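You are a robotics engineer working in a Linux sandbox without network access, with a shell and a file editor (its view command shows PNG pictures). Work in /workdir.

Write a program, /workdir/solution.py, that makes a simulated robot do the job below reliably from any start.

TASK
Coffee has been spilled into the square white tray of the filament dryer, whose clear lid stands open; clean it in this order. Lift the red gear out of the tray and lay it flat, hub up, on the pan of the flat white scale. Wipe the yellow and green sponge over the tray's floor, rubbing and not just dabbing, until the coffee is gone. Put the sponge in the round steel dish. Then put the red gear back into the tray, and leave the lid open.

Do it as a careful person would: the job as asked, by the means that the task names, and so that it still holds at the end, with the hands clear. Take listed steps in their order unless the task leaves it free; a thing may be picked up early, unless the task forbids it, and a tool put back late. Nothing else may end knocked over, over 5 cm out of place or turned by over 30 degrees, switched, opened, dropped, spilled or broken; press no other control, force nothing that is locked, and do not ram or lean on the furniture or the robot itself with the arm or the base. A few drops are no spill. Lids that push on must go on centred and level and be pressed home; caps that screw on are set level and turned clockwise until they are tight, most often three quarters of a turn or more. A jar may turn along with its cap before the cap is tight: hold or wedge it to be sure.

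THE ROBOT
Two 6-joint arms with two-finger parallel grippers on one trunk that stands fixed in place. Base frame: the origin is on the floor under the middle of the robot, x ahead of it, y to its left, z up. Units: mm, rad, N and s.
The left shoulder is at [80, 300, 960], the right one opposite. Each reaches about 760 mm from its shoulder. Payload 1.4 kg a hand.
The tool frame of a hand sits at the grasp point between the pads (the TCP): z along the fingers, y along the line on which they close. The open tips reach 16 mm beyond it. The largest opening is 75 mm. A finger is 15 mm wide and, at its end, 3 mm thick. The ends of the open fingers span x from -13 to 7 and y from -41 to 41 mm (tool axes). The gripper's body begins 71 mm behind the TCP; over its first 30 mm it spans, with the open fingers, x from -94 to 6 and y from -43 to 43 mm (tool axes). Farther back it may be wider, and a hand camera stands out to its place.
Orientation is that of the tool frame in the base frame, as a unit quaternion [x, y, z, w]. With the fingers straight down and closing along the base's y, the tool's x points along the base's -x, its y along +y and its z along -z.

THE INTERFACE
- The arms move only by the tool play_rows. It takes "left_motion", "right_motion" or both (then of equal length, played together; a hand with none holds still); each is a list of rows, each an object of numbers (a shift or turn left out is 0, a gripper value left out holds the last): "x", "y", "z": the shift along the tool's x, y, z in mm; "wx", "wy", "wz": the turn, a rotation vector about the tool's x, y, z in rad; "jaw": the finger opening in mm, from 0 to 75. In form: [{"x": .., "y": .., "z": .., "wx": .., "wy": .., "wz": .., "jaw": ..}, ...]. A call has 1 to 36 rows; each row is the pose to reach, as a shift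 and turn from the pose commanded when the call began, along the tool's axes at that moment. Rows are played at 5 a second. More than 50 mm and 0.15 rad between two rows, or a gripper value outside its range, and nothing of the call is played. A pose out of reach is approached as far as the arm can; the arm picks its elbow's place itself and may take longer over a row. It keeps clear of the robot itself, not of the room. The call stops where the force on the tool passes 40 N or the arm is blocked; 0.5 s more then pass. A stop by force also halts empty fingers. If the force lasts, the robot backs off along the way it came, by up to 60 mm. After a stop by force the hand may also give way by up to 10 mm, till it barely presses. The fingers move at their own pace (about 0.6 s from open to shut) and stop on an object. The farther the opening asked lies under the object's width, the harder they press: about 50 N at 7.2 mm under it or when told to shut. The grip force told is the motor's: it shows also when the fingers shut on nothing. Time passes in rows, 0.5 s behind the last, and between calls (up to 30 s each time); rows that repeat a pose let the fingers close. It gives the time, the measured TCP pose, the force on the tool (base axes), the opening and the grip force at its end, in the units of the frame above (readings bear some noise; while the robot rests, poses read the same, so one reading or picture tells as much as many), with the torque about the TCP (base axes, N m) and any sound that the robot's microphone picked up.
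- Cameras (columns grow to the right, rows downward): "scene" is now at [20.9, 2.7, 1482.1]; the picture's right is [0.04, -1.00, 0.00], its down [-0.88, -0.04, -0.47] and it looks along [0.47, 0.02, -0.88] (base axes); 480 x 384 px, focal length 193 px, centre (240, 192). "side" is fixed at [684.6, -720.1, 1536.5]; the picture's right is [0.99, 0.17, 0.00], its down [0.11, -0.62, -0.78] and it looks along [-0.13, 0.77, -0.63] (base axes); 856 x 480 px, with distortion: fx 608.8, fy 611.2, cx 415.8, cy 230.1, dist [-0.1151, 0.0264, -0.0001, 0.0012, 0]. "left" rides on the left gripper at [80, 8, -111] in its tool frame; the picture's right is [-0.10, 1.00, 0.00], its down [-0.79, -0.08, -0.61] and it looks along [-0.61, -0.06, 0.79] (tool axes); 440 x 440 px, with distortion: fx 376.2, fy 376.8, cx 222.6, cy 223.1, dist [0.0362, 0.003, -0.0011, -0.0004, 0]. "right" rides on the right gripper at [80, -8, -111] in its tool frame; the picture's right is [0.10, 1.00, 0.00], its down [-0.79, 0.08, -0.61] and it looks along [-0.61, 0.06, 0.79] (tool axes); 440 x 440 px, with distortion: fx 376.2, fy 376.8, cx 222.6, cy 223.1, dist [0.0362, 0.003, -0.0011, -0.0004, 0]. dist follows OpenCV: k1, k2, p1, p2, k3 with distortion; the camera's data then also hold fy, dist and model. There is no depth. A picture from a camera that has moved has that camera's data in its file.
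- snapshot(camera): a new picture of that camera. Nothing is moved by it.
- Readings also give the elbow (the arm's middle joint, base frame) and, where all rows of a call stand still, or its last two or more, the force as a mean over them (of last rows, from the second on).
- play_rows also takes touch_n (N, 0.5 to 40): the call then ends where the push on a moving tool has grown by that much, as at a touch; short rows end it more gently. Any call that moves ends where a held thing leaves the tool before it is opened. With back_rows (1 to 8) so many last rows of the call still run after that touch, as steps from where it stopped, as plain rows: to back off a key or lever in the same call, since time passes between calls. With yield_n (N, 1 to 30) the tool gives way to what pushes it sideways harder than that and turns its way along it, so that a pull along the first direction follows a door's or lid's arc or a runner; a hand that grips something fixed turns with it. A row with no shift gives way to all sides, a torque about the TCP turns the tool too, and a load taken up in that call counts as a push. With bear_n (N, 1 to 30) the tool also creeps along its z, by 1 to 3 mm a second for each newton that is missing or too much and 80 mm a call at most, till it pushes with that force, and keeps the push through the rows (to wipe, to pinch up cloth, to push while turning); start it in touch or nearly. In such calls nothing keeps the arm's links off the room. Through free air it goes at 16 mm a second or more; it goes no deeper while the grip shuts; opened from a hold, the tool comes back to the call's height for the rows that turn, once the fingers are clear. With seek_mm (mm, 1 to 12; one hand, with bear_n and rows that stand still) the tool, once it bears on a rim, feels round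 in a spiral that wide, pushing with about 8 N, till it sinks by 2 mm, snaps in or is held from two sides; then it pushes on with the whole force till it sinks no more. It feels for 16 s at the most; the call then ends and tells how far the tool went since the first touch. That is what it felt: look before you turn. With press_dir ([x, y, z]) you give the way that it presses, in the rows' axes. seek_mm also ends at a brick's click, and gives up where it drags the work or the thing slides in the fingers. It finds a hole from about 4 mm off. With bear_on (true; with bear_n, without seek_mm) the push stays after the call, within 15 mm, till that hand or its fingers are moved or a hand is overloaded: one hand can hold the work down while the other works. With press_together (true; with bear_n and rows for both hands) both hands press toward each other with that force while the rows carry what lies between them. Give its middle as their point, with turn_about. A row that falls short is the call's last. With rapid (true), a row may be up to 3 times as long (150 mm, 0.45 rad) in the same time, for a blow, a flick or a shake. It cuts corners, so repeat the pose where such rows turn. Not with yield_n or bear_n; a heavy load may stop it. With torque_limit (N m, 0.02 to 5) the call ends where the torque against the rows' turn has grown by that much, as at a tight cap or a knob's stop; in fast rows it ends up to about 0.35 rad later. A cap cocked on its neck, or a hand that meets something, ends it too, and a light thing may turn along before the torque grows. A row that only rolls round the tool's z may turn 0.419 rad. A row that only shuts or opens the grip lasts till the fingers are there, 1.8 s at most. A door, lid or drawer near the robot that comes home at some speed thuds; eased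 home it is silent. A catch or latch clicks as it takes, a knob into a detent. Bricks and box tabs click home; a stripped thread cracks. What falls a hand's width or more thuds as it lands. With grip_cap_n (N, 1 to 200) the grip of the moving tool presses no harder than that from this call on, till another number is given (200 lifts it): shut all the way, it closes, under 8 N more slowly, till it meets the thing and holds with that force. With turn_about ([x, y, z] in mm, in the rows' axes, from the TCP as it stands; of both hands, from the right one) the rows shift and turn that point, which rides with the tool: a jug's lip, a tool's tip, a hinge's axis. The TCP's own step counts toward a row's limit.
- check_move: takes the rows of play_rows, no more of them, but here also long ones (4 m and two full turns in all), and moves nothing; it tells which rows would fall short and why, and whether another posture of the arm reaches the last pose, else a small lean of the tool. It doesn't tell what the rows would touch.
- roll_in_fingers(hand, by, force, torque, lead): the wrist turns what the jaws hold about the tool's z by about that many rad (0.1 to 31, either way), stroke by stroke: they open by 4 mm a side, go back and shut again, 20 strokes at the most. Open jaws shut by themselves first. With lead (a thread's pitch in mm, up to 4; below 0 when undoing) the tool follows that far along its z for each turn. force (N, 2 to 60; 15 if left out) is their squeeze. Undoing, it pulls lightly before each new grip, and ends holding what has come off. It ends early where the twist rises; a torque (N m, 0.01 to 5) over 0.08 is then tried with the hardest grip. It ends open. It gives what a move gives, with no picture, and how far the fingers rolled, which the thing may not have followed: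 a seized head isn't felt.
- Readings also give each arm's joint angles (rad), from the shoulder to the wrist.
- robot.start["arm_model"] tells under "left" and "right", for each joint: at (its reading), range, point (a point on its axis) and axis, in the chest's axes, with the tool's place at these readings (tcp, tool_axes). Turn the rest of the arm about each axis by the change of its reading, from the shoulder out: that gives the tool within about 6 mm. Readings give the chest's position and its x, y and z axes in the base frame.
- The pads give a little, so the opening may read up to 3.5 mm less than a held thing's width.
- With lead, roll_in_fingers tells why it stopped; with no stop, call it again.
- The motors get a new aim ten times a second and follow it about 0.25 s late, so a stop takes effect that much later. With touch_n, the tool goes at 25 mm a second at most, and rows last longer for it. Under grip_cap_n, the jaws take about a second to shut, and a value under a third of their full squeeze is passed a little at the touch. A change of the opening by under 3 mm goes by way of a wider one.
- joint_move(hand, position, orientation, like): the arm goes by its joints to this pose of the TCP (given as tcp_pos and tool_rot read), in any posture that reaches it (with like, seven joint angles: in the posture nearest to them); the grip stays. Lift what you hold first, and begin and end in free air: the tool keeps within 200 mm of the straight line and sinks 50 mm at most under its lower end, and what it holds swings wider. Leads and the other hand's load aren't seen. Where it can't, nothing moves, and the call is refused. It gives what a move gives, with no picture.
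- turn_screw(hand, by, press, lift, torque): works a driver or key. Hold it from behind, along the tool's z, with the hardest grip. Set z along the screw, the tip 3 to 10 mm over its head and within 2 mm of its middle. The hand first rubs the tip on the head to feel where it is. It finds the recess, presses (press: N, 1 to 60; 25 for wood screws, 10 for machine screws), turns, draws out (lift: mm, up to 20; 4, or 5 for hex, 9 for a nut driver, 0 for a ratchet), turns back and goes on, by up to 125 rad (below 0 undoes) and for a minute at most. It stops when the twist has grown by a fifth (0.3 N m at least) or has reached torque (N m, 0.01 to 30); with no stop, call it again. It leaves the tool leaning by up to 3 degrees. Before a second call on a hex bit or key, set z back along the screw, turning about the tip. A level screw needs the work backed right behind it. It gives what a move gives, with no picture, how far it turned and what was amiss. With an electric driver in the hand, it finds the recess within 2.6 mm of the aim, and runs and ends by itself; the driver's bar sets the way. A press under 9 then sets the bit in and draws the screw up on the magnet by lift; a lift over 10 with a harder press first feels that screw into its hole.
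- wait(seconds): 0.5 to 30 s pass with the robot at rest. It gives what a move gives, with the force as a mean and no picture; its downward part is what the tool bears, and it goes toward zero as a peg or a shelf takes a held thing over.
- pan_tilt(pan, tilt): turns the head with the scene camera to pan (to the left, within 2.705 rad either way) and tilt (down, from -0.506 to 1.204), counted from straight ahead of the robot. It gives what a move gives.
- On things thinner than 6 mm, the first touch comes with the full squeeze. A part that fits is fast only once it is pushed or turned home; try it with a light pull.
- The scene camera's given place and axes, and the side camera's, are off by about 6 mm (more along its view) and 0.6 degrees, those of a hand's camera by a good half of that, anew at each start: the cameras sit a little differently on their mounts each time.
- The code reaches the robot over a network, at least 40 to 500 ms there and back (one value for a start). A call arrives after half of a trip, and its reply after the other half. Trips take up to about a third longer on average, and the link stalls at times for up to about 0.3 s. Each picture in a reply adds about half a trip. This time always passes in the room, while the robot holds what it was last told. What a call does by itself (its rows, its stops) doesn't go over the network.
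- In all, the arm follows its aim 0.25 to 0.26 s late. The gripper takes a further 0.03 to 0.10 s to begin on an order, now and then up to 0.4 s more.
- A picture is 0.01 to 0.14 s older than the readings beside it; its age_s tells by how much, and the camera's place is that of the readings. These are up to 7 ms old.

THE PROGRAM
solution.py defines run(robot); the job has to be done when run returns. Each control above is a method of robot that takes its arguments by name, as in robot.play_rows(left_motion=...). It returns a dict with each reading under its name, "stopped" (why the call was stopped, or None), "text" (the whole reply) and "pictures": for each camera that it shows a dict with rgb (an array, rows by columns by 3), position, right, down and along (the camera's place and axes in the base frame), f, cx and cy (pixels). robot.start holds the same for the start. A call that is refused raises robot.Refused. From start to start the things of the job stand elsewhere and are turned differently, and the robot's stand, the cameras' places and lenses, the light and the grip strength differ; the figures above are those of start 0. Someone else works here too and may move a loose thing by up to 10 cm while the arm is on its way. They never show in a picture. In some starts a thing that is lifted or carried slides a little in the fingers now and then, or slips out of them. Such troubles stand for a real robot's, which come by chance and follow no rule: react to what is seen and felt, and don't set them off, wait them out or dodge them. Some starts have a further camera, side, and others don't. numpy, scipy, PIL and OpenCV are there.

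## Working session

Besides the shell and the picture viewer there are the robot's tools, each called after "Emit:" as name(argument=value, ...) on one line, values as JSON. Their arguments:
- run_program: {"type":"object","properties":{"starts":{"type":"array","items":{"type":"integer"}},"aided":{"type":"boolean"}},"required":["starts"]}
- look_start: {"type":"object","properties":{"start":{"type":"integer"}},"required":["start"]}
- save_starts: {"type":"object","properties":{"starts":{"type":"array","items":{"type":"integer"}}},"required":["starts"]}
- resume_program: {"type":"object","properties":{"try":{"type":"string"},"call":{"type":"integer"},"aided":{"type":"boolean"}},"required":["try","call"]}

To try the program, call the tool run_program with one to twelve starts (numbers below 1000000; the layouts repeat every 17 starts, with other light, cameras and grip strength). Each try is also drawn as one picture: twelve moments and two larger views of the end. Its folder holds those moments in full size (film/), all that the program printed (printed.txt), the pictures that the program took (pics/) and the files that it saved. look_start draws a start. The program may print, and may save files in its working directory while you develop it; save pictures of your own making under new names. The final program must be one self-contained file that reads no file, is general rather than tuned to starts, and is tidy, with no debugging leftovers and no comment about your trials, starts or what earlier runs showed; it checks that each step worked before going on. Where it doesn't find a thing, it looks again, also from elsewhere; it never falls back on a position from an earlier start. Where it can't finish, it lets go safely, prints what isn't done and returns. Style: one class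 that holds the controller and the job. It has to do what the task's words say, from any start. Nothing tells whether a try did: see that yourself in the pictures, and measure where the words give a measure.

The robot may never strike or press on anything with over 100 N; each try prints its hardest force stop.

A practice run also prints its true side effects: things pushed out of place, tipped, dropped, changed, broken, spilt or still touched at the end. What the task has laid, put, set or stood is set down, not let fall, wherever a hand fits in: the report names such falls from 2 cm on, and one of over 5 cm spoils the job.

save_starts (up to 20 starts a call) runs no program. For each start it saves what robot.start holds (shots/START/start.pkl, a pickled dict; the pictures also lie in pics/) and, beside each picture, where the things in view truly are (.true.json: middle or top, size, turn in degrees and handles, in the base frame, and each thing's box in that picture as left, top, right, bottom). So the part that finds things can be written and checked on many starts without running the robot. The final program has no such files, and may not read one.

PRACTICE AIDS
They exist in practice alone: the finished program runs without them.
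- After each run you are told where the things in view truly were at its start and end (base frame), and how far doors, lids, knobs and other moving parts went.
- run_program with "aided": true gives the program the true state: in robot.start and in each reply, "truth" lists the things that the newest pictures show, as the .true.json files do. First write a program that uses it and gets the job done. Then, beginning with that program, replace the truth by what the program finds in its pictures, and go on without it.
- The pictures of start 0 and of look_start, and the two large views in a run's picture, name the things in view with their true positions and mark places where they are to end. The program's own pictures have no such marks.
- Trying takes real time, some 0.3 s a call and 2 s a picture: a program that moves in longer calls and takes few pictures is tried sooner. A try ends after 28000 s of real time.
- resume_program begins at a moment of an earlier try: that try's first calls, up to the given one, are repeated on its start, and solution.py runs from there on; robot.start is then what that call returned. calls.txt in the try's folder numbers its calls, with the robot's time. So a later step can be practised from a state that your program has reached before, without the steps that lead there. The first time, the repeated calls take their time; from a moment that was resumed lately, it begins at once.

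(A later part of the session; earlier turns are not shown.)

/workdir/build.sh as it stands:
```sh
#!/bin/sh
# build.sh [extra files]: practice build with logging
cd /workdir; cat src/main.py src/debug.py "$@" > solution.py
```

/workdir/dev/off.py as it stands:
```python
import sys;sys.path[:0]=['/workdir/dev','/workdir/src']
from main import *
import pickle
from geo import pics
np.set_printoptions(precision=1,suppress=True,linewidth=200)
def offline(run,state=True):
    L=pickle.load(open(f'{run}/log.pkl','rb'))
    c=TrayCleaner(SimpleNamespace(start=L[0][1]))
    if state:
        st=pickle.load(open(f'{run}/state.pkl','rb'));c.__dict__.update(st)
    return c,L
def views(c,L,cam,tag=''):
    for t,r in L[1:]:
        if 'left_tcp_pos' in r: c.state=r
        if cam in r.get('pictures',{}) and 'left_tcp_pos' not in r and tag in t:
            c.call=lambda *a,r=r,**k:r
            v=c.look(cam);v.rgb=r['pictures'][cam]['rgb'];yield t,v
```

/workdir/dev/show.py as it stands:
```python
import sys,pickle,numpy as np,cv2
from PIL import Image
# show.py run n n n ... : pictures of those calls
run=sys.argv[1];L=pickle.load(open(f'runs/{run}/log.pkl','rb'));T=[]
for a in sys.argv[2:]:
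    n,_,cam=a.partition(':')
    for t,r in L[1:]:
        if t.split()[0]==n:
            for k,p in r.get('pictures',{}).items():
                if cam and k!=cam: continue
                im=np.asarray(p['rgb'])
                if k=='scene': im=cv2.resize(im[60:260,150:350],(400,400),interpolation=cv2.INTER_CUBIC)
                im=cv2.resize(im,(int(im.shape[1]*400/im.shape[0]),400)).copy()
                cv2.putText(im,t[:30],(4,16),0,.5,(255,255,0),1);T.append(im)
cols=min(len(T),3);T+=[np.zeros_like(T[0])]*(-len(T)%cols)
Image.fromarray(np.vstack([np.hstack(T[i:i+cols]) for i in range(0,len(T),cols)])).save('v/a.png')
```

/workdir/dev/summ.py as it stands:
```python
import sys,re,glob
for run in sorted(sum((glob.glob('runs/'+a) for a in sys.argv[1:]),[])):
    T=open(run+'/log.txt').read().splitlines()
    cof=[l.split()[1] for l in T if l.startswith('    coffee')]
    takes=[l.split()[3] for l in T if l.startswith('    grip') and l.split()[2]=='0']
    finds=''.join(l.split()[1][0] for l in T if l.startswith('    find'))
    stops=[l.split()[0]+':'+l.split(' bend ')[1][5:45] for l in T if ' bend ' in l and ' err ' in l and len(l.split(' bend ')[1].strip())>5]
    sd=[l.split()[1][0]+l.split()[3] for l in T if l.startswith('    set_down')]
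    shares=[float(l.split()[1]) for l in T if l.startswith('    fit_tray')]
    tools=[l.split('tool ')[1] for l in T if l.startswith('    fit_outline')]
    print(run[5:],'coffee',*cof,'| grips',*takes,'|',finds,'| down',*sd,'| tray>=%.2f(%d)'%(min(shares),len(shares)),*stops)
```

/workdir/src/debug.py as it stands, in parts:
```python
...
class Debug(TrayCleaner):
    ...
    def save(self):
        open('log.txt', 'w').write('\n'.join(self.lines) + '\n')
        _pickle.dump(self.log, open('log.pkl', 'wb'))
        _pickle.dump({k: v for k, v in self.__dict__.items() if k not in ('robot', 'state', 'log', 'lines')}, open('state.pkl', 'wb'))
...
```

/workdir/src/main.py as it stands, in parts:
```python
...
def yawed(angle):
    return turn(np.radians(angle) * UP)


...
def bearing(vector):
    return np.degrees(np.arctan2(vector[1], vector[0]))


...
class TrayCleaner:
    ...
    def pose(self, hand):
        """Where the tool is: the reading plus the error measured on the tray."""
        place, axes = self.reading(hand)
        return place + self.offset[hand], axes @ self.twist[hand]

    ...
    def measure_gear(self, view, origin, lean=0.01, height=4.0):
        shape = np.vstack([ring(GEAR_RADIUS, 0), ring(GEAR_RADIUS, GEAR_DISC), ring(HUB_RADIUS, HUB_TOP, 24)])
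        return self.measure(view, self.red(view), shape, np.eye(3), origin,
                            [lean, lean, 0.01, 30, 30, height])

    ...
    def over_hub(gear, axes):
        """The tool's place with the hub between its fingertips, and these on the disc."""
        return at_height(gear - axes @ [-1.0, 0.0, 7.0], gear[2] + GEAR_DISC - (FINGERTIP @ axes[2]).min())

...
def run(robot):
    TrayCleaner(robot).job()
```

```bash
cd /workdir; python3 dev/summ.py '013*'; grep -H DROPPED runs/013*/log.txt | cut -c10-; cat > /tmp/a.py <<'EOF'
import pickle,numpy as np,cv2
from PIL import Image
T=[]
for s in range(410,415):
    L=pickle.load(open(f'runs/013_start{s}/log.pkl','rb'))
    P=[(t,r['pictures']['scene']) for t,r in L[1:] if 'scene' in r.get('pictures',{}) and 'find_sponge' in t]
    t,p=P[-3] if s!=411 else P[-1]
    im=cv2.resize(np.asarray(p['rgb'])[90:230,190:330],(400,400),interpolation=cv2.INTER_CUBIC);cv2.putText(im,f'{s} {t}',(4,16),0,.5,(255,255,0),1);T.append(im)
T.append(T[0]*0)
Image.fromarray(np.vstack([np.hstack(T[:3]),np.hstack(T[3:])])).save('v/a.png')
EOF
python3 /tmp/a.py
```

```text
013_start410 coffee 300 | grips 14.40 46.20 0.10 | tsdgsggs | down T0.70 | tray>=0.72(2)
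013_start411 coffee 433 | grips 14.40 0.00 14.60 43.60 0.20 | tsdgsggggss | down T1.40 | tray>=0.71(2)
013_start412 coffee 298 | grips 14.70 0.10 14.60 46.00 0.10 | tsdgsgggs | down T-0.77 | tray>=0.69(2)
013_start413 coffee 296 | grips 14.70 41.40 0.00 | tsdgsggs | down T-0.45 | tray>=0.75(2)
013_start414 coffee 298 | grips 14.50 0.20 14.70 42.70 0.00 | tsdgsgggggs | down T4.61 | tray>=0.76(2)
013_start415 coffee 390 0 | grips 14.80 44.40 0.10 45.00 14.80 0.10 14.70 | tsdgsgggsssggg | down T0.46 T1.91 T0.28 | tray>=0.72(3)
start410/log.txt:    DROPPED right [600.6,-50.1,896.8]
start411/log.txt:    DROPPED left [548.1,140.2,889.6]
start411/log.txt:    DROPPED right [663.,-59.8,898.4]
start412/log.txt:    DROPPED left [403.4,190.,896.4]
start412/log.txt:    DROPPED right [655.6,-81.3,894.6]
start413/log.txt:    DROPPED right [722.6,-104.4,895.8]
start414/log.txt:    DROPPED left [516.6,168.7,895.7]
start414/log.txt:    DROPPED right [641.4,-27.3,898.4]
start415/log.txt:    DROPPED right [572.,-12.2,894.9]
start415/log.txt:    DROPPED left [426.2,98.8,892.1]
```

View /workdir/v/a.png

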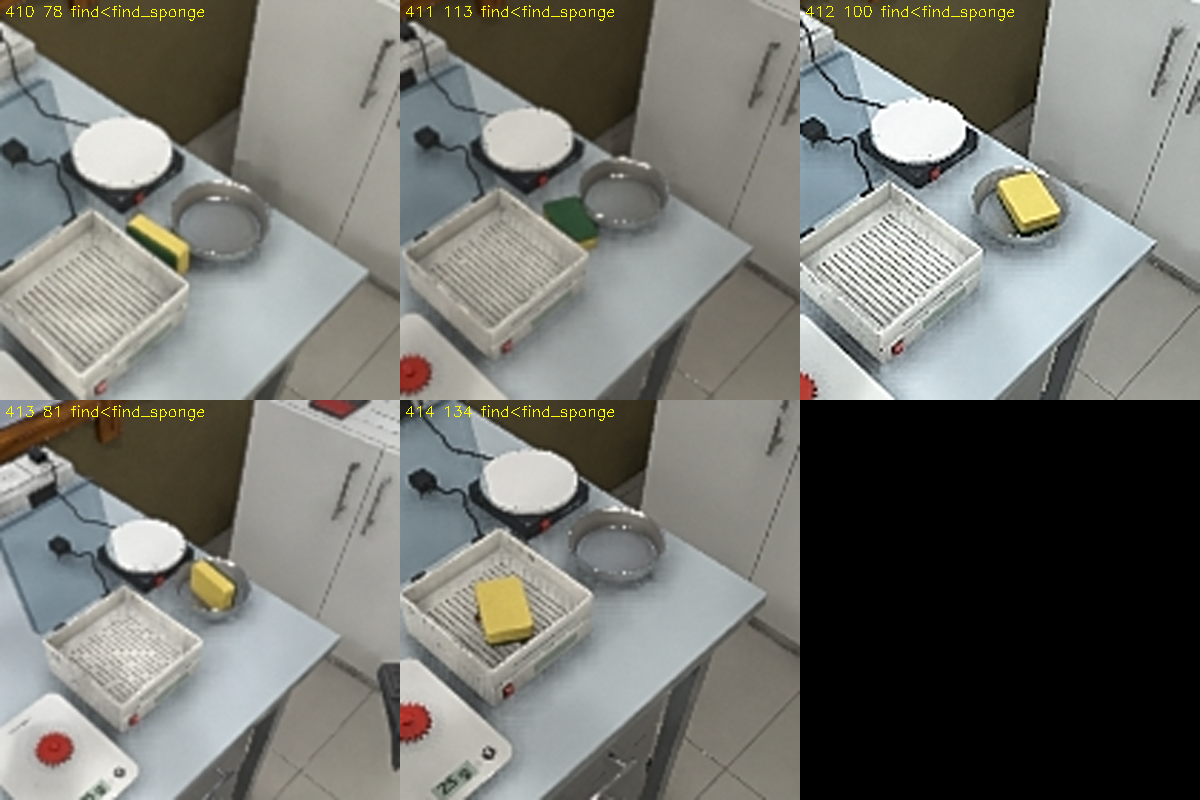

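```bash
cd /workdir; cat > dev/inhand.py <<'EOF'
import sys,glob;sys.path[:0]=['/workdir/dev']
from off import *
from multiprocessing import Pool
def f(run):
    c,L=offline(run);out=[run[5:]];k=0
    for t,v in views(c,L,'left','set_down'):
        k+=1
        if k%2==0: continue
        tcp,tool=c.pose('left')
        g=tcp-c.over_hub(np.zeros(3),tool)
        s=c.measure_gear(v,g,lean=.2,height=6)
        out.append('none' if s is None else '%s %2.0f°'%((s[1]-g)@yawed(bearing(tool[:,1])-90),np.degrees(np.arccos(s[0][2,2]))))
    T=open(run+'/log.txt').read().splitlines()
    j=[float(l.split(' jaw ')[1].split()[0]) for l in T if ' r ' in l[:14] and ' jaw ' in l and ('carry' in l or 'rub' in l or 'set_down' in l)]
    out.append('jaw %.0f..%.0f'%(min(j),max(j)) if j else '')
    return ' | '.join(out)
with Pool(4) as p: print('\n'.join(p.map(f,sorted(sum((glob.glob('runs/'+a) for a in sys.argv[1:]),[])))))
EOF
python3 dev/inhand.py '01[12]_*'
```

```text
011_start311 | [ 1.6 -0.3 -0.7]  1° | [0.2 0.2 0.5]  1° | jaw 37..37
011_start318 | [ 0.9 -0.6  2.7]  5° | jaw 41..42
011_start342 | [ 0.2 -0.2 -0.3]  1° | [-1.  -0.2  1.4]  1° | jaw 43..44
011_start343 | [1.2 0.5 1. ]  0° | [0.1 0.8 1.9]  2° | jaw 39..42
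011_start346 | [-2.2 -0.1 -0.8]  0° | [-0.1 -0.1 -2.5]  1° | jaw 39..39
012_start309 | [ 1.1  0.1 -0.9]  0° | [2.5 0.3 0.6]  4° | jaw 41..42
012_start401 | [-1.1 -0.4 -0.3]  1° | [-0.8 -0.2 -0.3]  0° | jaw 42..42
012_start402 | [ 0.4 -0.2  1. ]  1° | [-0.  -0.   1.4]  0° | jaw 41..41
012_start403 | [-0.8  0.2 -0.8]  1° | [0.3 0.1 0.9]  2° | jaw 40..40
012_start404 | [-0.8  0.2  1.4]  1° | [1.2 0.6 2. ]  3° | jaw 40..40
012_start405 | [-0.1  0.2  0.1]  1° | [1.2 0.5 1.1]  3° | jaw 42..42
012_start406 | [-0.5 -0.4  1.7]  2° | [-0.6  0.3  1. ]  3° | jaw 40..42
012_start407 | [-4.1 -2.3 -4.5]  0° | [2.7 0.6 2.1]  2° | jaw 40..40
012_start408 | [-0.4  0.5  1.5]  0° | [0.2 0.6 1.6]  3° | jaw 44..44
012_start409 | [ 0.3 -0.1 -0.8]  0° | [ 1.7  0.6 -0.1]  3° | jaw 42..42
```

```bash
cd /workdir; ./build.sh
```

```text
(no output)
```

Emit:
run_program(starts=[1000,2001,3002,4003,5004,6005,7006,8007,9008,10009])

```text
start 1000: the program ran to its end; ended at 171 s after 112 calls; force stops 0; side effects: none; picture: runs/014_start1000/film.png
truly, at the start (base frame, mm): printed gear middle [530.0, 99.0, 818.0], turned -45.0 degrees; parts scale pan top [356.0, 151.0, 778.0], turned -45.0 degrees; sponge middle [503.0, -197.0, 776.0]; marble dish middle [688.0, -168.0, 781.0], turned -138.0 degrees; dryer chamber top [530.0, 35.0, 809.0], turned -45.0 degrees; printed bearing block middle [361.0, 346.0, 771.0], turned -45.0 degrees; printer stop key middle [508.0, 353.0, 790.0], slid to -0.0 (shut 0.0, open 2.0); parts scale middle [343.0, 138.0, 769.0], turned -45.0 degrees; build plate middle [488.0, 488.0, 847.0], turned -45.0 degrees; bed carriage middle [488.0, 488.0, 836.0], slid to 0.0 (shut 0.0, open 130.0); filament spool middle [216.0, 499.0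, 782.0], turned -25.0 degrees; filament printer middle [553.0, 522.0, 943.0], turned -45.0 degrees; filament dryer lid middle [632.0, 137.0, 940.0], turned to 105.0 degrees (shut 0.0, open 105.0); parts scale tare button middle [321.0, 38.0, 779.0], slid to -0.0 (shut 0.0, open 2.0); print head middle [531.0, 531.0, 1017.0], slid to 0.0 (shut -60.0, open 60.0); print head cable middle [561.0, 456.0, 1094.0]
truly, at the end (base frame, mm): printed gear middle [530.0, 63.0, 818.0], turned -43.0 degrees; parts scale pan top [356.0, 151.0, 778.0], turned -45.0 degrees; sponge middle [690.0, -162.0, 790.0]; marble dish middle [688.0, -168.0, 781.0], turned -138.0 degrees; dryer chamber top [530.0, 35.0, 809.0], turned -45.0 degrees; printed bearing block middle [361.0, 346.0, 771.0], turned -45.0 degrees; filament spool middle [216.0, 499.0, 782.0], turned -25.0 degrees; parts scale middle [343.0, 138.0, 769.0], turned -45.0 degrees; build plate middle [488.0, 488.0, 847.0], turned -45.0 degrees; bed carriage middle [488.0, 488.0, 836.0], slid to 0.0 (shut 0.0, open 130.0); print head middle [531.0, 531.0, 1017.0], slid to 0.0 (shut -60.0, open 60.0); print head cable middle [561.0, 456.0, 1094.0]; glue stick middle [308.0, 612.0, 808.0], turned -45.0 degrees; parts scale tare button middle [321.0, 38.0, 779.0], slid to -0.0 (shut 0.0, open 2.0); filament tube middle [511.0, 548.0, 1114.0]; printer gantry middle [540.0, 572.0, 1027.0], slid to 0.0 (shut 0.0, open 135.0)
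truly, parts that move: printer stop key slides from 0 (shut) to 2 (open) mm: -0 at the start, -0 to -0 on the way, -0 at the end; bed carriage slides from 0 (shut) to 130 (open) mm: 0 at the start, 0 to 0 on the way, 0 at the end; filament dryer lid turns from 0 (shut) to 105 (open) degrees: 105 at the start, 105 to 105 on the way, 105 at the end; parts scale tare button slides from 0 (shut) to 2 (open) mm: -0 at the start, -0 to -0 on the way, -0 at the end; print head slides from -60 (shut) to 60 (open) mm: 0 at the start, 0 to 0 on the way, 0 at the end; print key slides from 0 (shut) to 2 (open) mm: -0 at the start, -0 to -0 on the way, -0 at the end; turntable switch turns from -12 (shut) to 12 (open) degrees: -12 at the start, -12 to -12 on the way, -12 at the end; printer gantry slides from 0 (shut) to 135 (open) mm: 0 at the start, 0 to 0 on the way, 0 at the end
All steps are done.

start 2001: the program ran to its end; ended at 190 s after 128 calls; force stops 0; side effects: none; picture: runs/014_start2001/film.png
truly, at the start (base frame, mm): printed gear middle [566.0, 134.0, 818.0], turned -45.0 degrees; parts scale pan top [391.0, 186.0, 778.0], turned -45.0 degrees; sponge middle [504.0, -121.0, 776.0]; marble dish middle [763.0, -120.0, 781.0], turned -53.0 degrees; dryer chamber top [566.0, 71.0, 809.0], turned -45.0 degrees; parts scale tare button middle [356.0, 74.0, 779.0], slid to -0.0 (shut 0.0, open 2.0); parts scale middle [378.0, 173.0, 769.0], turned -45.0 degrees; filament dryer switch middle [447.0, 51.0, 785.0], turned to -12.0 degrees (shut -12.0, open 12.0); printed bearing block middle [396.0, 382.0, 771.0], turned -45.0 degrees; filament dryer middle [566.0, 71.0, 802.0], turned -45.0 degrees; filament dryer lid middle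 [667.0, 172.0, 940.0], turned to 105.0 degrees (shut 0.0, open 105.0)
truly, at the end (base frame, mm): printed gear middle [561.0, 92.0, 818.0], turned -44.0 degrees; parts scale pan top [391.0, 186.0, 778.0], turned -45.0 degrees; sponge middle [767.0, -112.0, 790.0]; marble dish middle [763.0, -120.0, 781.0], turned -53.0 degrees; dryer chamber top [566.0, 71.0, 809.0], turned -45.0 degrees; printed bearing block middle [396.0, 382.0, 771.0], turned -45.0 degrees; parts scale middle [378.0, 173.0, 769.0], turned -45.0 degrees; filament spool middle [251.0, 534.0, 782.0], turned -25.0 degrees; parts scale tare button middle [356.0, 74.0, 779.0], slid to -0.0 (shut 0.0, open 2.0); build plate middle [523.0, 523.0, 847.0], turned -45.0 degrees; bed carriage middle [523.0, 523.0, 836.0], slid to 0.0 (shut 0.0, open 130.0); glue stick middle [343.0, 647.0, 808.0], turned -45.0 degrees; print head cable middle [597.0, 492.0, 1094.0]; print head middle [566.0, 566.0, 1017.0], slid to 0.0 (shut -60.0, open 60.0); filament tube middle [546.0, 584.0, 1114.0]; filament dryer lid middle [667.0, 172.0, 940.0], turned to 105.0 degrees (shut 0.0, open 105.0)
truly, parts that move: parts scale tare button slides from 0 (shut) to 2 (open) mm: -0 at the start, -0 to -0 on the way, -0 at the end; filament dryer switch turns from -12 (shut) to 12 (open) degrees: -12 at the start, -12 to -12 on the way, -12 at the end; filament dryer lid turns from 0 (shut) to 105 (open) degrees: 105 at the start, 105 to 105 on the way, 105 at the end; print key slides from 0 (shut) to 2 (open) mm: -0 at the start, -0 to -0 on the way, -0 at the end; printer stop key slides from 0 (shut) to 2 (open) mm: -0 at the start, -0 to -0 on the way, -0 at the end; bed carriage slides from 0 (shut) to 130 (open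) mm: 0 at the start, 0 to 0 on the way, 0 at the end; print head slides from -60 (shut) to 60 (open) mm: 0 at the start, 0 to 0 on the way, 0 at the end; turntable switch turns from -12 (shut) to 12 (open) degrees: -12 at the start, -12 to -12 on the way, -12 at the end
All steps are done.

start 3002: the program ran to its end; ended at 185 s after 112 calls; force stops 0; side effects: none; picture: runs/014_start3002/film.png
truly, at the start (base frame, mm): printed gear middle [530.0, 170.0, 818.0], turned -45.0 degrees; parts scale pan top [356.0, 221.0, 778.0], turned -45.0 degrees; sponge middle [508.0, -126.0, 776.0]; marble dish middle [657.0, -56.0, 781.0], turned -39.0 degrees; dryer chamber top [530.0, 106.0, 809.0], turned -45.0 degrees; parts scale middle [343.0, 209.0, 769.0], turned -45.0 degrees; parts scale tare button middle [321.0, 109.0, 779.0], slid to -0.0 (shut 0.0, open 2.0); filament dryer switch middle [411.0, 86.0, 785.0], turned to -12.0 degrees (shut -12.0, open 12.0); printed bearing block middle [361.0, 417.0, 771.0], turned -45.0 degrees; filament dryer middle [530.0, 106.0, 802.0], turned -45.0 degrees; filament dryer lid middle [632.0, 208.0, 940.0], turned to 105.0 degrees (shut 0.0, open 105.0); printer stop key middle [508.0, 424.0, 790.0], slid to -0.0 (shut 0.0, open 2.0); print key middle [484.0, 448.0, 790.0], slid to -0.0 (shut 0.0, open 2.0); print head cable middle [561.0, 527.0, 1094.0]; filament spool middle [216.0, 569.0, 782.0], turned -25.0 degrees
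truly, at the end (base frame, mm): printed gear middle [530.0, 137.0, 818.0], turned -46.0 degrees; parts scale pan top [356.0, 221.0, 778.0], turned -45.0 degrees; sponge middle [664.0, -51.0, 790.0]; marble dish middle [657.0, -56.0, 781.0], turned -39.0 degrees; dryer chamber top [530.0, 106.0, 809.0], turned -45.0 degrees; printed bearing block middle [361.0, 417.0, 771.0], turned -45.0 degrees; parts scale middle [343.0, 209.0, 769.0], turned -45.0 degrees; parts scale tare button middle [321.0, 109.0, 779.0], slid to -0.0 (shut 0.0, open 2.0); filament spool middle [216.0, 569.0, 782.0], turned -25.0 degrees; build plate middle [488.0, 559.0, 847.0], turned -45.0 degrees; bed carriage middle [488.0, 559.0, 836.0], slid to 0.0 (shut 0.0, open 130.0); filament dryer lid middle [632.0, 208.0, 940.0], turned to 105.0 degrees (shut 0.0, open 105.0); filament dryer middle [530.0, 106.0, 802.0], turned -45.0 degrees; print head cable middle [561.0, 527.0, 1094.0]; print head middle [531.0, 601.0, 1017.0], slid to 0.0 (shut -60.0, open 60.0); glue stick middle [308.0, 682.0, 808.0], turned -45.0 degrees
truly, parts that move: parts scale tare button slides from 0 (shut) to 2 (open) mm: -0 at the start, -0 to -0 on the way, -0 at the end; filament dryer switch turns from -12 (shut) to 12 (open) degrees: -12 at the start, -12 to -12 on the way, -12 at the end; filament dryer lid turns from 0 (shut) to 105 (open) degrees: 105 at the start, 105 to 105 on the way, 105 at the end; printer stop key slides from 0 (shut) to 2 (open) mm: -0 at the start, -0 to -0 on the way, -0 at the end; print key slides from 0 (shut) to 2 (open) mm: -0 at the start, -0 to -0 on the way, -0 at the end; bed carriage slides from 0 (shut) to 130 (open) mm: 0 at the start, 0 to 0 on the way, 0 at the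 end; print head slides from -60 (shut) to 60 (open) mm: 0 at the start, 0 to 0 on the way, 0 at the end; turntable switch turns from -12 (shut) to 12 (open) degrees: -12 at the start, -12 to -12 on the way, -12 at the end
All steps are done.

start 4003: the program ran to its end; ended at 140 s after 91 calls; force stops 0; side effects: none; picture: runs/014_start4003/film.png
truly, at the start (base frame, mm): printed gear middle [530.0, 170.0, 818.0], turned -45.0 degrees; parts scale pan top [356.0, 221.0, 778.0], turned -45.0 degrees; sponge middle [458.0, -71.0, 776.0]; marble dish middle [671.0, -104.0, 781.0], turned 135.0 degrees; dryer chamber top [530.0, 106.0, 809.0], turned -45.0 degrees; filament spool middle [216.0, 569.0, 782.0], turned -25.0 degrees; printer switch middle [351.0, 578.0, 786.0], turned to -12.0 degrees (shut -12.0, open 12.0); glue stick middle [308.0, 682.0, 808.0], turned -45.0 degrees; printed bearing block middle [361.0, 417.0, 771.0], turned -45.0 degrees; filament tube middle [511.0, 619.0, 1114.0]; print head middle [531.0, 601.0, 1017.0], slid to 0.0 (shut -60.0, open 60.0); build plate middle [488.0, 559.0, 847.0], turned -45.0 degrees; bed carriage middle [488.0, 559.0, 836.0], slid to 0.0 (shut 0.0, open 130.0); print head cable middle [561.0, 527.0, 1094.0]; printer gantry middle [540.0, 642.0, 1027.0], slid to 0.0 (shut 0.0, open 135.0); print key middle [484.0, 448.0, 790.0], slid to -0.0 (shut 0.0, open 2.0)
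truly, at the end (base frame, mm): printed gear middle [369.0, 219.0, 787.0], turned -45.0 degrees; parts scale pan top [356.0, 221.0, 778.0], turned -45.0 degrees; sponge middle [458.0, -71.0, 776.0]; marble dish middle [671.0, -104.0, 781.0], turned 135.0 degrees; dryer chamber top [530.0, 106.0, 809.0], turned -45.0 degrees; printed bearing block middle [361.0, 417.0, 771.0], turned -45.0 degrees; parts scale middle [343.0, 209.0, 769.0], turned -45.0 degrees; parts scale tare button middle [321.0, 109.0, 779.0], slid to -0.0 (shut 0.0, open 2.0); print key middle [484.0, 448.0, 790.0], slid to -0.0 (shut 0.0, open 2.0); printer stop key middle [508.0, 424.0, 790.0], slid to -0.0 (shut 0.0, open 2.0); filament spool middle [216.0, 569.0, 782.0], turned -25.0 degrees; filament dryer switch middle [411.0, 86.0, 785.0], turned to -12.0 degrees (shut -12.0, open 12.0); build plate middle [488.0, 559.0, 847.0], turned -45.0 degrees; bed carriage middle [488.0, 559.0, 836.0], slid to 0.0 (shut 0.0, open 130.0); filament dryer lid middle [632.0, 208.0, 940.0], turned to 105.0 degrees (shut 0.0, open 105.0); print head cable middle [561.0, 527.0, 1094.0]
truly, parts that move: printer switch turns from -12 (shut) to 12 (open) degrees: -12 at the start, -12 to -12 on the way, -12 at the end; print head slides from -60 (shut) to 60 (open) mm: 0 at the start, 0 to 0 on the way, 0 at the end; bed carriage slides from 0 (shut) to 130 (open) mm: 0 at the start, 0 to 0 on the way, 0 at the end; printer gantry slides from 0 (shut) to 135 (open) mm: 0 at the start, 0 to 0 on the way, 0 at the end; print key slides from 0 (shut) to 2 (open) mm: -0 at the start, -0 to -0 on the way, -0 at the end; parts scale tare button slides from 0 (shut) to 2 (open) mm: -0 at the start, -0 to -0 on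 the way, -0 at the end; printer stop key slides from 0 (shut) to 2 (open) mm: -0 at the start, -0 to -0 on the way, -0 at the end; filament dryer switch turns from -12 (shut) to 12 (open) degrees: -12 at the start, -12 to -12 on the way, -12 at the end
Stopped: the right hand did not manage its step. Not done: wipe the tray clean; put the sponge in the dish; put the gear back into the tray.

start 5004: the program ran to its end; ended at 167 s after 114 calls; force stops 0; side effects: none; picture: runs/014_start5004/film.png
truly, at the start (base frame, mm): printed gear middle [636.0, 134.0, 818.0], turned -45.0 degrees; parts scale pan top [462.0, 186.0, 778.0], turned -45.0 degrees; sponge middle [646.0, -194.0, 776.0]; marble dish middle [795.0, -107.0, 781.0], turned 125.0 degrees; dryer chamber top [636.0, 71.0, 809.0], turned -45.0 degrees; printed bearing block middle [467.0, 382.0, 771.0], turned -45.0 degrees; parts scale middle [449.0, 173.0, 769.0], turned -45.0 degrees; printer stop key middle [614.0, 388.0, 790.0], slid to -0.0 (shut 0.0, open 2.0); parts scale tare button middle [427.0, 74.0, 779.0], slid to -0.0 (shut 0.0, open 2.0); filament spool middle [322.0, 534.0, 782.0], turned -25.0 degrees; build plate middle [594.0, 523.0, 847.0], turned -45.0 degrees; bed carriage middle [594.0, 523.0, 836.0], slid to 0.0 (shut 0.0, open 130.0); filament dryer middle [636.0, 71.0, 802.0], turned -45.0 degrees; glue stick middle [414.0, 647.0, 808.0], turned -45.0 degrees; filament dryer lid middle [738.0, 172.0, 940.0], turned to 105.0 degrees (shut 0.0, open 105.0); filament printer middle [659.0, 557.0, 943.0], turned -45.0 degrees
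truly, at the end (base frame, mm): printed gear middle [639.0, 104.0, 818.0], turned -45.0 degrees; parts scale pan top [462.0, 186.0, 778.0], turned -45.0 degrees; sponge middle [790.0, -113.0, 790.0]; marble dish middle [795.0, -107.0, 781.0], turned 125.0 degrees; dryer chamber top [636.0, 71.0, 809.0], turned -45.0 degrees; printed bearing block middle [467.0, 382.0, 771.0], turned -45.0 degrees; filament spool middle [322.0, 534.0, 782.0], turned -25.0 degrees; parts scale middle [449.0, 173.0, 769.0], turned -45.0 degrees; parts scale tare button middle [427.0, 74.0, 779.0], slid to -0.0 (shut 0.0, open 2.0); glue stick middle [414.0, 647.0, 808.0], turned -45.0 degrees; build plate middle [594.0, 523.0, 847.0], turned -45.0 degrees; bed carriage middle [594.0, 523.0, 836.0], slid to 0.0 (shut 0.0, open 130.0); print head middle [637.0, 566.0, 1017.0], slid to 0.0 (shut -60.0, open 60.0); print head cable middle [667.0, 492.0, 1094.0]; filament tube middle [617.0, 584.0, 1114.0]
truly, parts that move: printer stop key slides from 0 (shut) to 2 (open) mm: -0 at the start, -0 to -0 on the way, -0 at the end; parts scale tare button slides from 0 (shut) to 2 (open) mm: -0 at the start, -0 to -0 on the way, -0 at the end; bed carriage slides from 0 (shut) to 130 (open) mm: 0 at the start, 0 to 0 on the way, 0 at the end; filament dryer lid turns from 0 (shut) to 105 (open) degrees: 105 at the start, 105 to 105 on the way, 105 at the end; print head slides from -60 (shut) to 60 (open) mm: 0 at the start, 0 to 0 on the way, 0 at the end; print key slides from 0 (shut) to 2 (open) mm: -0 at the start, -0 to -0 on the way, -0 at the end; filament dryer switch turns from -12 (shut) to 12 (open) degrees: -12 at the start, -12 to -12 on the way, -12 at the end; turntable plate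 turns from 0 (shut) to 360 (open) degrees: 0 at the start, 0 to 0 on the way, 0 at the end
All steps are done.

start 6005: the program ran to its end; ended at 174 s after 113 calls; force stops 0; side effects: none; picture: runs/014_start6005/film.png
truly, at the start (base frame, mm): printed gear middle [566.0, 134.0, 818.0], turned -45.0 degrees; parts scale pan top [391.0, 186.0, 778.0], turned -45.0 degrees; sponge middle [490.0, -100.0, 776.0]; marble dish middle [699.0, -128.0, 781.0], turned -127.0 degrees; dryer chamber top [566.0, 71.0, 809.0], turned -45.0 degrees; parts scale tare button middle [356.0, 74.0, 779.0], slid to -0.0 (shut 0.0, open 2.0); parts scale middle [378.0, 173.0, 769.0], turned -45.0 degrees; filament dryer switch middle [447.0, 51.0, 785.0], turned to -12.0 degrees (shut -12.0, open 12.0); printed bearing block middle [396.0, 382.0, 771.0], turned -45.0 degrees; filament dryer middle [566.0, 71.0, 802.0], turned -45.0 degrees; filament dryer lid middle [667.0, 172.0, 940.0], turned to 105.0 degrees (shut 0.0, open 105.0)
truly, at the end (base frame, mm): printed gear middle [570.0, 103.0, 818.0], turned -45.0 degrees; parts scale pan top [391.0, 186.0, 778.0], turned -45.0 degrees; sponge middle [708.0, -126.0, 790.0]; marble dish middle [699.0, -128.0, 781.0], turned -127.0 degrees; dryer chamber top [566.0, 71.0, 809.0], turned -45.0 degrees; printed bearing block middle [396.0, 382.0, 771.0], turned -45.0 degrees; parts scale middle [378.0, 173.0, 769.0], turned -45.0 degrees; filament spool middle [251.0, 534.0, 782.0], turned -25.0 degrees; build plate middle [523.0, 523.0, 847.0], turned -45.0 degrees; bed carriage middle [523.0, 523.0, 836.0], slid to 0.0 (shut 0.0, open 130.0); glue stick middle [343.0, 647.0, 808.0], turned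 -45.0 degrees; print head cable middle [597.0, 492.0, 1094.0]; print head middle [566.0, 566.0, 1017.0], slid to 0.0 (shut -60.0, open 60.0); filament tube middle [546.0, 584.0, 1114.0]; filament dryer lid middle [667.0, 172.0, 940.0], turned to 105.0 degrees (shut 0.0, open 105.0); filament dryer middle [566.0, 71.0, 802.0], turned -45.0 degrees
truly, parts that move: parts scale tare button slides from 0 (shut) to 2 (open) mm: -0 at the start, -0 to -0 on the way, -0 at the end; filament dryer switch turns from -12 (shut) to 12 (open) degrees: -12 at the start, -12 to -12 on the way, -12 at the end; filament dryer lid turns from 0 (shut) to 105 (open) degrees: 105 at the start, 105 to 105 on the way, 105 at the end; print key slides from 0 (shut) to 2 (open) mm: -0 at the start, -0 to -0 on the way, -0 at the end; bed carriage slides from 0 (shut) to 130 (open) mm: 0 at the start, 0 to 0 on the way, 0 at the end; print head slides from -60 (shut) to 60 (open) mm: 0 at the start, 0 to 0 on the way, 0 at the end; printer stop key slides from 0 (shut) to 2 (open) mm: -0 at the start, -0 to -0 on the way, -0 at the end; turntable switch turns from -12 (shut) to 12 (open) degrees: -12 at the start, -12 to -12 on the way, -12 at the end
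All steps are done.

start 7006: the program ran to its end; ended at 165 s after 111 calls; force stops 0; side effects: none; picture: runs/014_start7006/film.png
truly, at the start (base frame, mm): printed gear middle [495.0, 134.0, 818.0], turned -45.0 degrees; parts scale pan top [320.0, 186.0, 778.0], turned -45.0 degrees; sponge middle [503.0, -204.0, 776.0]; marble dish middle [653.0, -118.0, 781.0], turned -150.0 degrees; dryer chamber top [495.0, 71.0, 809.0], turned -45.0 degrees; filament spool middle [180.0, 534.0, 782.0], turned -25.0 degrees; printer switch middle [316.0, 542.0, 786.0], turned to -12.0 degrees (shut -12.0, open 12.0); print head middle [495.0, 566.0, 1017.0], slid to 0.0 (shut -60.0, open 60.0); filament tube middle [476.0, 584.0, 1114.0]; build plate middle [453.0, 523.0, 847.0], turned -45.0 degrees; glue stick middle [272.0, 647.0, 808.0], turned -45.0 degrees; printed bearing block middle [325.0, 382.0, 771.0], turned -45.0 degrees; print head cable middle [526.0, 492.0, 1094.0]; bed carriage middle [453.0, 523.0, 836.0], slid to 0.0 (shut 0.0, open 130.0); printer gantry middle [505.0, 607.0, 1027.0], slid to 0.0 (shut 0.0, open 135.0); print key middle [448.0, 413.0, 790.0], slid to -0.0 (shut 0.0, open 2.0)
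truly, at the end (base frame, mm): printed gear middle [496.0, 99.0, 818.0], turned -37.0 degrees; parts scale pan top [320.0, 186.0, 778.0], turned -45.0 degrees; sponge middle [660.0, -125.0, 790.0]; marble dish middle [653.0, -118.0, 781.0], turned -150.0 degrees; dryer chamber top [495.0, 71.0, 809.0], turned -45.0 degrees; printed bearing block middle [325.0, 382.0, 771.0], turned -45.0 degrees; parts scale middle [308.0, 173.0, 769.0], turned -45.0 degrees; print key middle [448.0, 413.0, 790.0], slid to -0.0 (shut 0.0, open 2.0); build plate middle [453.0, 523.0, 847.0], turned -45.0 degrees; bed carriage middle [453.0, 523.0, 836.0], slid to 0.0 (shut 0.0, open 130.0); filament spool middle [180.0, 534.0, 782.0], turned -25.0 degrees; parts scale tare button middle [286.0, 74.0, 779.0], slid to -0.0 (shut 0.0, open 2.0); print head cable middle [526.0, 492.0, 1094.0]; print head middle [495.0, 566.0, 1017.0], slid to 0.0 (shut -60.0, open 60.0); filament dryer switch middle [376.0, 51.0, 785.0], turned to -12.0 degrees (shut -12.0, open 12.0); filament dryer lid middle [597.0, 172.0, 940.0], turned to 105.0 degrees (shut 0.0, open 105.0)
truly, parts that move: printer switch turns from -12 (shut) to 12 (open) degrees: -12 at the start, -12 to -12 on the way, -12 at the end; print head slides from -60 (shut) to 60 (open) mm: 0 at the start, 0 to 0 on the way, 0 at the end; bed carriage slides from 0 (shut) to 130 (open) mm: 0 at the start, 0 to 0 on the way, 0 at the end; printer gantry slides from 0 (shut) to 135 (open) mm: 0 at the start, 0 to 0 on the way, 0 at the end; print key slides from 0 (shut) to 2 (open) mm: -0 at the start, -0 to -0 on the way, -0 at the end; printer stop key slides from 0 (shut) to 2 (open) mm: -0 at the start, -0 to -0 on the way,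 -0 at the end; parts scale tare button slides from 0 (shut) to 2 (open) mm: -0 at the start, -0 to -0 on the way, -0 at the end; filament dryer switch turns from -12 (shut) to 12 (open) degrees: -12 at the start, -12 to -12 on the way, -12 at the end
All steps are done.

start 8007: the program ran to its end; ended at 167 s after 110 calls; force stops 0; side effects: none; picture: runs/014_start8007/film.png
truly, at the start (base frame, mm): printed gear middle [566.0, 134.0, 818.0], turned -45.0 degrees; parts scale pan top [391.0, 186.0, 778.0], turned -45.0 degrees; sponge middle [573.0, -151.0, 776.0]; marble dish middle [770.0, -131.0, 781.0], turned 38.0 degrees; dryer chamber top [566.0, 71.0, 809.0], turned -45.0 degrees; printed bearing block middle [396.0, 382.0, 771.0], turned -45.0 degrees; parts scale middle [378.0, 173.0, 769.0], turned -45.0 degrees; print key middle [519.0, 413.0, 790.0], slid to -0.0 (shut 0.0, open 2.0); printer stop key middle [544.0, 388.0, 790.0], slid to -0.0 (shut 0.0, open 2.0); parts scale tare button middle [356.0, 74.0, 779.0], slid to -0.0 (shut 0.0, open 2.0); build plate middle [523.0, 523.0, 847.0], turned -45.0 degrees; bed carriage middle [523.0, 523.0, 836.0], slid to 0.0 (shut 0.0, open 130.0); filament dryer switch middle [447.0, 51.0, 785.0], turned to -12.0 degrees (shut -12.0, open 12.0); filament dryer middle [566.0, 71.0, 802.0], turned -45.0 degrees; filament spool middle [251.0, 534.0, 782.0], turned -25.0 degrees; filament dryer lid middle [667.0, 172.0, 940.0], turned to 105.0 degrees (shut 0.0, open 105.0)
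truly, at the end (base frame, mm): printed gear middle [564.0, 99.0, 818.0], turned -43.0 degrees; parts scale pan top [391.0, 186.0, 778.0], turned -45.0 degrees; sponge middle [770.0, -131.0, 790.0]; marble dish middle [770.0, -131.0, 781.0], turned 38.0 degrees; dryer chamber top [566.0, 71.0, 809.0], turned -45.0 degrees; printed bearing block middle [396.0, 382.0, 771.0], turned -45.0 degrees; parts scale middle [378.0, 173.0, 769.0], turned -45.0 degrees; filament spool middle [251.0, 534.0, 782.0], turned -25.0 degrees; print key middle [519.0, 413.0, 790.0], slid to -0.0 (shut 0.0, open 2.0); parts scale tare button middle [356.0, 74.0, 779.0], slid to -0.0 (shut 0.0, open 2.0); printer stop key middle [544.0, 388.0, 790.0], slid to -0.0 (shut 0.0, open 2.0); build plate middle [523.0, 523.0, 847.0], turned -45.0 degrees; bed carriage middle [523.0, 523.0, 836.0], slid to 0.0 (shut 0.0, open 130.0); filament dryer switch middle [447.0, 51.0, 785.0], turned to -12.0 degrees (shut -12.0, open 12.0); glue stick middle [343.0, 647.0, 808.0], turned -45.0 degrees; print head middle [566.0, 566.0, 1017.0], slid to 0.0 (shut -60.0, open 60.0)
truly, parts that move: print key slides from 0 (shut) to 2 (open) mm: -0 at the start, -0 to -0 on the way, -0 at the end; printer stop key slides from 0 (shut) to 2 (open) mm: -0 at the start, -0 to -0 on the way, -0 at the end; parts scale tare button slides from 0 (shut) to 2 (open) mm: -0 at the start, -0 to -0 on the way, -0 at the end; bed carriage slides from 0 (shut) to 130 (open) mm: 0 at the start, 0 to 0 on the way, 0 at the end; filament dryer switch turns from -12 (shut) to 12 (open) degrees: -12 at the start, -12 to -12 on the way, -12 at the end; filament dryer lid turns from 0 (shut) to 105 (open) degrees: 105 at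 the start, 105 to 105 on the way, 105 at the end; print head slides from -60 (shut) to 60 (open) mm: 0 at the start, 0 to 0 on the way, 0 at the end; turntable switch turns from -12 (shut) to 12 (open) degrees: -12 at the start, -12 to -12 on the way, -12 at the end
All steps are done.

start 9008: the program ran to its end; ended at 223 s after 113 calls; force stops 0; side effects: none; picture: runs/014_start9008/film.png
truly, at the start (base frame, mm): printed gear middle [566.0, 134.0, 818.0], turned -45.0 degrees; parts scale pan top [391.0, 186.0, 778.0], turned -45.0 degrees; sponge middle [537.0, -133.0, 776.0]; marble dish middle [696.0, -71.0, 781.0], turned -139.0 degrees; dryer chamber top [566.0, 71.0, 809.0], turned -45.0 degrees; parts scale tare button middle [356.0, 74.0, 779.0], slid to -0.0 (shut 0.0, open 2.0); parts scale middle [378.0, 173.0, 769.0], turned -45.0 degrees; filament dryer switch middle [447.0, 51.0, 785.0], turned to -12.0 degrees (shut -12.0, open 12.0); printed bearing block middle [396.0, 382.0, 771.0], turned -45.0 degrees; filament dryer middle [566.0, 71.0, 802.0], turned -45.0 degrees; filament dryer lid middle [667.0, 172.0, 940.0], turned to 105.0 degrees (shut 0.0, open 105.0)
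truly, at the end (base frame, mm): printed gear middle [562.0, 93.0, 818.0], turned -45.0 degrees; parts scale pan top [391.0, 186.0, 778.0], turned -45.0 degrees; sponge middle [705.0, -68.0, 790.0]; marble dish middle [696.0, -71.0, 781.0], turned -139.0 degrees; dryer chamber top [566.0, 71.0, 809.0], turned -45.0 degrees; printed bearing block middle [396.0, 382.0, 771.0], turned -45.0 degrees; parts scale middle [378.0, 173.0, 769.0], turned -45.0 degrees; filament spool middle [251.0, 534.0, 782.0], turned -25.0 degrees; printer switch middle [387.0, 542.0, 786.0], turned to -12.0 degrees (shut -12.0, open 12.0); print key middle [519.0, 413.0, 790.0], slid to -0.0 (shut 0.0, open 2.0); printer stop key middle [544.0, 388.0, 790.0], slid to -0.0 (shut 0.0, open 2.0); parts scale tare button middle [356.0, 74.0, 779.0], slid to -0.0 (shut 0.0, open 2.0); build plate middle [523.0, 523.0, 847.0], turned -45.0 degrees; bed carriage middle [523.0, 523.0, 836.0], slid to 0.0 (shut 0.0, open 130.0); filament dryer switch middle [447.0, 51.0, 785.0], turned to -12.0 degrees (shut -12.0, open 12.0); glue stick middle [343.0, 647.0, 808.0], turned -45.0 degrees
truly, parts that move: parts scale tare button slides from 0 (shut) to 2 (open) mm: -0 at the start, -0 to -0 on the way, -0 at the end; filament dryer switch turns from -12 (shut) to 12 (open) degrees: -12 at the start, -12 to -12 on the way, -12 at the end; filament dryer lid turns from 0 (shut) to 105 (open) degrees: 105 at the start, 105 to 105 on the way, 105 at the end; printer switch turns from -12 (shut) to 12 (open) degrees: -12 at the start, -12 to -12 on the way, -12 at the end; print key slides from 0 (shut) to 2 (open) mm: -0 at the start, -0 to -0 on the way, -0 at the end; printer stop key slides from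 0 (shut) to 2 (open) mm: -0 at the start, -0 to -0 on the way, -0 at the end; bed carriage slides from 0 (shut) to 130 (open) mm: 0 at the start, 0 to 0 on the way, 0 at the end; turntable switch turns from -12 (shut) to 12 (open) degrees: -12 at the start, -12 to -12 on the way, -12 at the end
All steps are done.

start 10009: the program ran to its end; ended at 210 s after 111 calls; force stops 0; side effects: none; picture: runs/014_start10009/film.png
truly, at the start (base frame, mm): printed gear middle [530.0, 99.0, 818.0], turned -45.0 degrees; parts scale pan top [356.0, 151.0, 778.0], turned -45.0 degrees; sponge middle [477.0, -178.0, 776.0]; marble dish middle [678.0, -128.0, 781.0], turned 24.0 degrees; dryer chamber top [530.0, 35.0, 809.0], turned -45.0 degrees; printed bearing block middle [361.0, 346.0, 771.0], turned -45.0 degrees; printer stop key middle [508.0, 353.0, 790.0], slid to -0.0 (shut 0.0, open 2.0); build plate middle [488.0, 488.0, 847.0], turned -45.0 degrees; parts scale middle [343.0, 138.0, 769.0], turned -45.0 degrees; bed carriage middle [488.0, 488.0, 836.0], slid to 0.0 (shut 0.0, open 130.0); filament printer middle [553.0, 522.0, 943.0], turned -45.0 degrees; filament spool middle [216.0, 499.0, 782.0], turned -25.0 degrees; filament dryer lid middle [632.0, 137.0, 940.0], turned to 105.0 degrees (shut 0.0, open 105.0); print head middle [531.0, 531.0, 1017.0], slid to 0.0 (shut -60.0, open 60.0); parts scale tare button middle [321.0, 38.0, 779.0], slid to -0.0 (shut 0.0, open 2.0); print head cable middle [561.0, 456.0, 1094.0]
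truly, at the end (base frame, mm): printed gear middle [533.0, 64.0, 818.0], turned -41.0 degrees; parts scale pan top [356.0, 151.0, 778.0], turned -45.0 degrees; sponge middle [681.0, -129.0, 790.0]; marble dish middle [678.0, -128.0, 781.0], turned 24.0 degrees; dryer chamber top [530.0, 35.0, 809.0], turned -45.0 degrees; printed bearing block middle [361.0, 346.0, 771.0], turned -45.0 degrees; filament spool middle [216.0, 499.0, 782.0], turned -25.0 degrees; parts scale middle [343.0, 138.0, 769.0], turned -45.0 degrees; build plate middle [488.0, 488.0, 847.0], turned -45.0 degrees; bed carriage middle [488.0, 488.0, 836.0], slid to 0.0 (shut 0.0, open 130.0); print head middle [531.0, 531.0, 1017.0], slid to 0.0 (shut -60.0, open 60.0); print head cable middle [561.0, 456.0, 1094.0]; glue stick middle [308.0, 612.0, 808.0], turned -45.0 degrees; parts scale tare button middle [321.0, 38.0, 779.0], slid to -0.0 (shut 0.0, open 2.0); filament tube middle [511.0, 548.0, 1114.0]; printer gantry middle [540.0, 572.0, 1027.0], slid to 0.0 (shut 0.0, open 135.0)
truly, parts that move: printer stop key slides from 0 (shut) to 2 (open) mm: -0 at the start, -0 to -0 on the way, -0 at the end; bed carriage slides from 0 (shut) to 130 (open) mm: 0 at the start, 0 to 0 on the way, 0 at the end; filament dryer lid turns from 0 (shut) to 105 (open) degrees: 105 at the start, 105 to 105 on the way, 105 at the end; print head slides from -60 (shut) to 60 (open) mm: 0 at the start, 0 to 0 on the way, 0 at the end; parts scale tare button slides from 0 (shut) to 2 (open) mm: -0 at the start, -0 to -0 on the way, -0 at the end; print key slides from 0 (shut) to 2 (open) mm: -0 at the start, -0 to -0 on the way, -0 at the end; turntable switch turns from -12 (shut) to 12 (open) degrees: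 -12 at the start, -12 to -12 on the way, -12 at the end; printer gantry slides from 0 (shut) to 135 (open) mm: 0 at the start, 0 to 0 on the way, 0 at the end
All steps are done.
```

```bash
cd /workdir; python3 dev/summ.py '014*' | cut -c10-; python3 dev/inhand.py '014*' | cut -c10-; grep -A9 "register<wipe to" runs/014_start4003/log.txt | cut -c1-130 | head -8;  sed -n '/find_sponge/,$p' runs/014_start4003/log.txt | grep -A8 "best_pose.* 783" | cut -c1-140 | head -18; python3 dev/show.py 014_start4003 $(grep -E "snap right take_sponge" runs/014_start4003/log.txt | head -3 | cut -d' ' -f1)
```

```text
1000 coffee 295 0 | grips 14.50 45.00 14.70 | tsdgsggssgg | down T-0.87 T3.11 T-0.46 | tray>=0.72(3)
10009 coffee 296 0 | grips 14.70 44.50 14.90 | tsdgsggssgg | down T-1.63 T4.38 T0.45 | tray>=0.76(3)
2001 coffee 397 0 | grips 14.70 43.50 14.70 | tsdgsgggssgg | down T2.12 T7.91 T0.59 | tray>=0.70(3)
3002 coffee 321 0 | grips 15.00 40.50 14.40 | tsdgsggssgg | down T-0.90 T3.15 T-1.07 | tray>=0.74(3)
4003 coffee 297 | grips 14.80 | tsdgsggsssssss | down T-0.10 | tray>=0.71(2)
5004 coffee 296 0 | grips 14.60 41.90 15.00 | tsdgsggssgg | down T-2.04 T-3.16 T-1.19 | tray>=0.71(3)
6005 coffee 303 0 | grips 14.80 46.10 14.60 | tsdgsggssgg | down T0.15 T6.25 T0.34 | tray>=0.70(3)
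7006 coffee 298 0 | grips 14.70 45.80 14.70 | tsdgsggssgg | down T0.05 T-3.55 T0.92 | tray>=0.77(3)
8007 coffee 298 0 | grips 14.40 43.40 14.40 | tsdgsggssgg | down T0.63 T1.96 T0.00 | tray>=0.71(3)
9008 coffee 297 0 | grips 14.80 44.50 14.80 | tsdgsggssgg | down T-1.94 T3.26 T-2.44 | tray>=0.71(3)
1000 | [ 2.2  0.3 -0.8]  1° | [ 1.9  0.7 -0. ]  3° | jaw 42..42
10009 | [ 1.7 -0.3 -1.2]  1° | [-0.1  0.4  0.6]  4° | jaw 42..45
2001 | [ 2.6 -0.3 -0.5]  0° | [2.3 0.8 0.1]  3° | jaw 42..42
3002 | [ 0.1  0.1 -0.7]  1° | [-1.8  0.  -1. ]  1° | jaw 41..41
4003 | [ 0.2 -0.2  0.3]  0° | 
5004 | [-1.7  0.1 -0.4]  1° | [2.2 0.9 0.2]  3° | jaw 39..39
6005 | [ 1.5 -0.2  0.1]  1° | [-1.4  0.5  0.3]  3° | jaw 43..44
7006 | [ 0.  -0.1  1.9]  0° | [ 0.4 -0.3  2. ]  1° | jaw 43..43
8007 | [1.6 0.5 0.3]  1° | [-0.8  0.4  0.2]  4° | jaw 42..42
9008 | [-1.  -0.6 -1.7]  1° | [ 0.9 -0.3 -1.4]  1° | jaw 42..42
52 63.7s r register<wipe to [453.,34.,944.] d 398.00 err [-0.7,2.1,1.4] 0.20 F [-10.5,-9.3,-4.3] jaw 74.70 0.00 bend 0.54 
53 snap right register<wipe
    calibrate_mount [1.3,-0.4,2.]
    fit_tray 0.72
    register [-2.5,-5.4,-4.4] [1.5,2.4,0.3]
    coffee 297 [-22.6,-28.] [33.2,32.]
54 69.5s r park<wipe to [318.,-345.,946.] d 399.00 err [-2.5,0.4,-0.2] 0.40 F [1.6,1.6,1.4] jaw 74.70 0.10 bend 1.60 
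55 snap scene find<find_sponge
```

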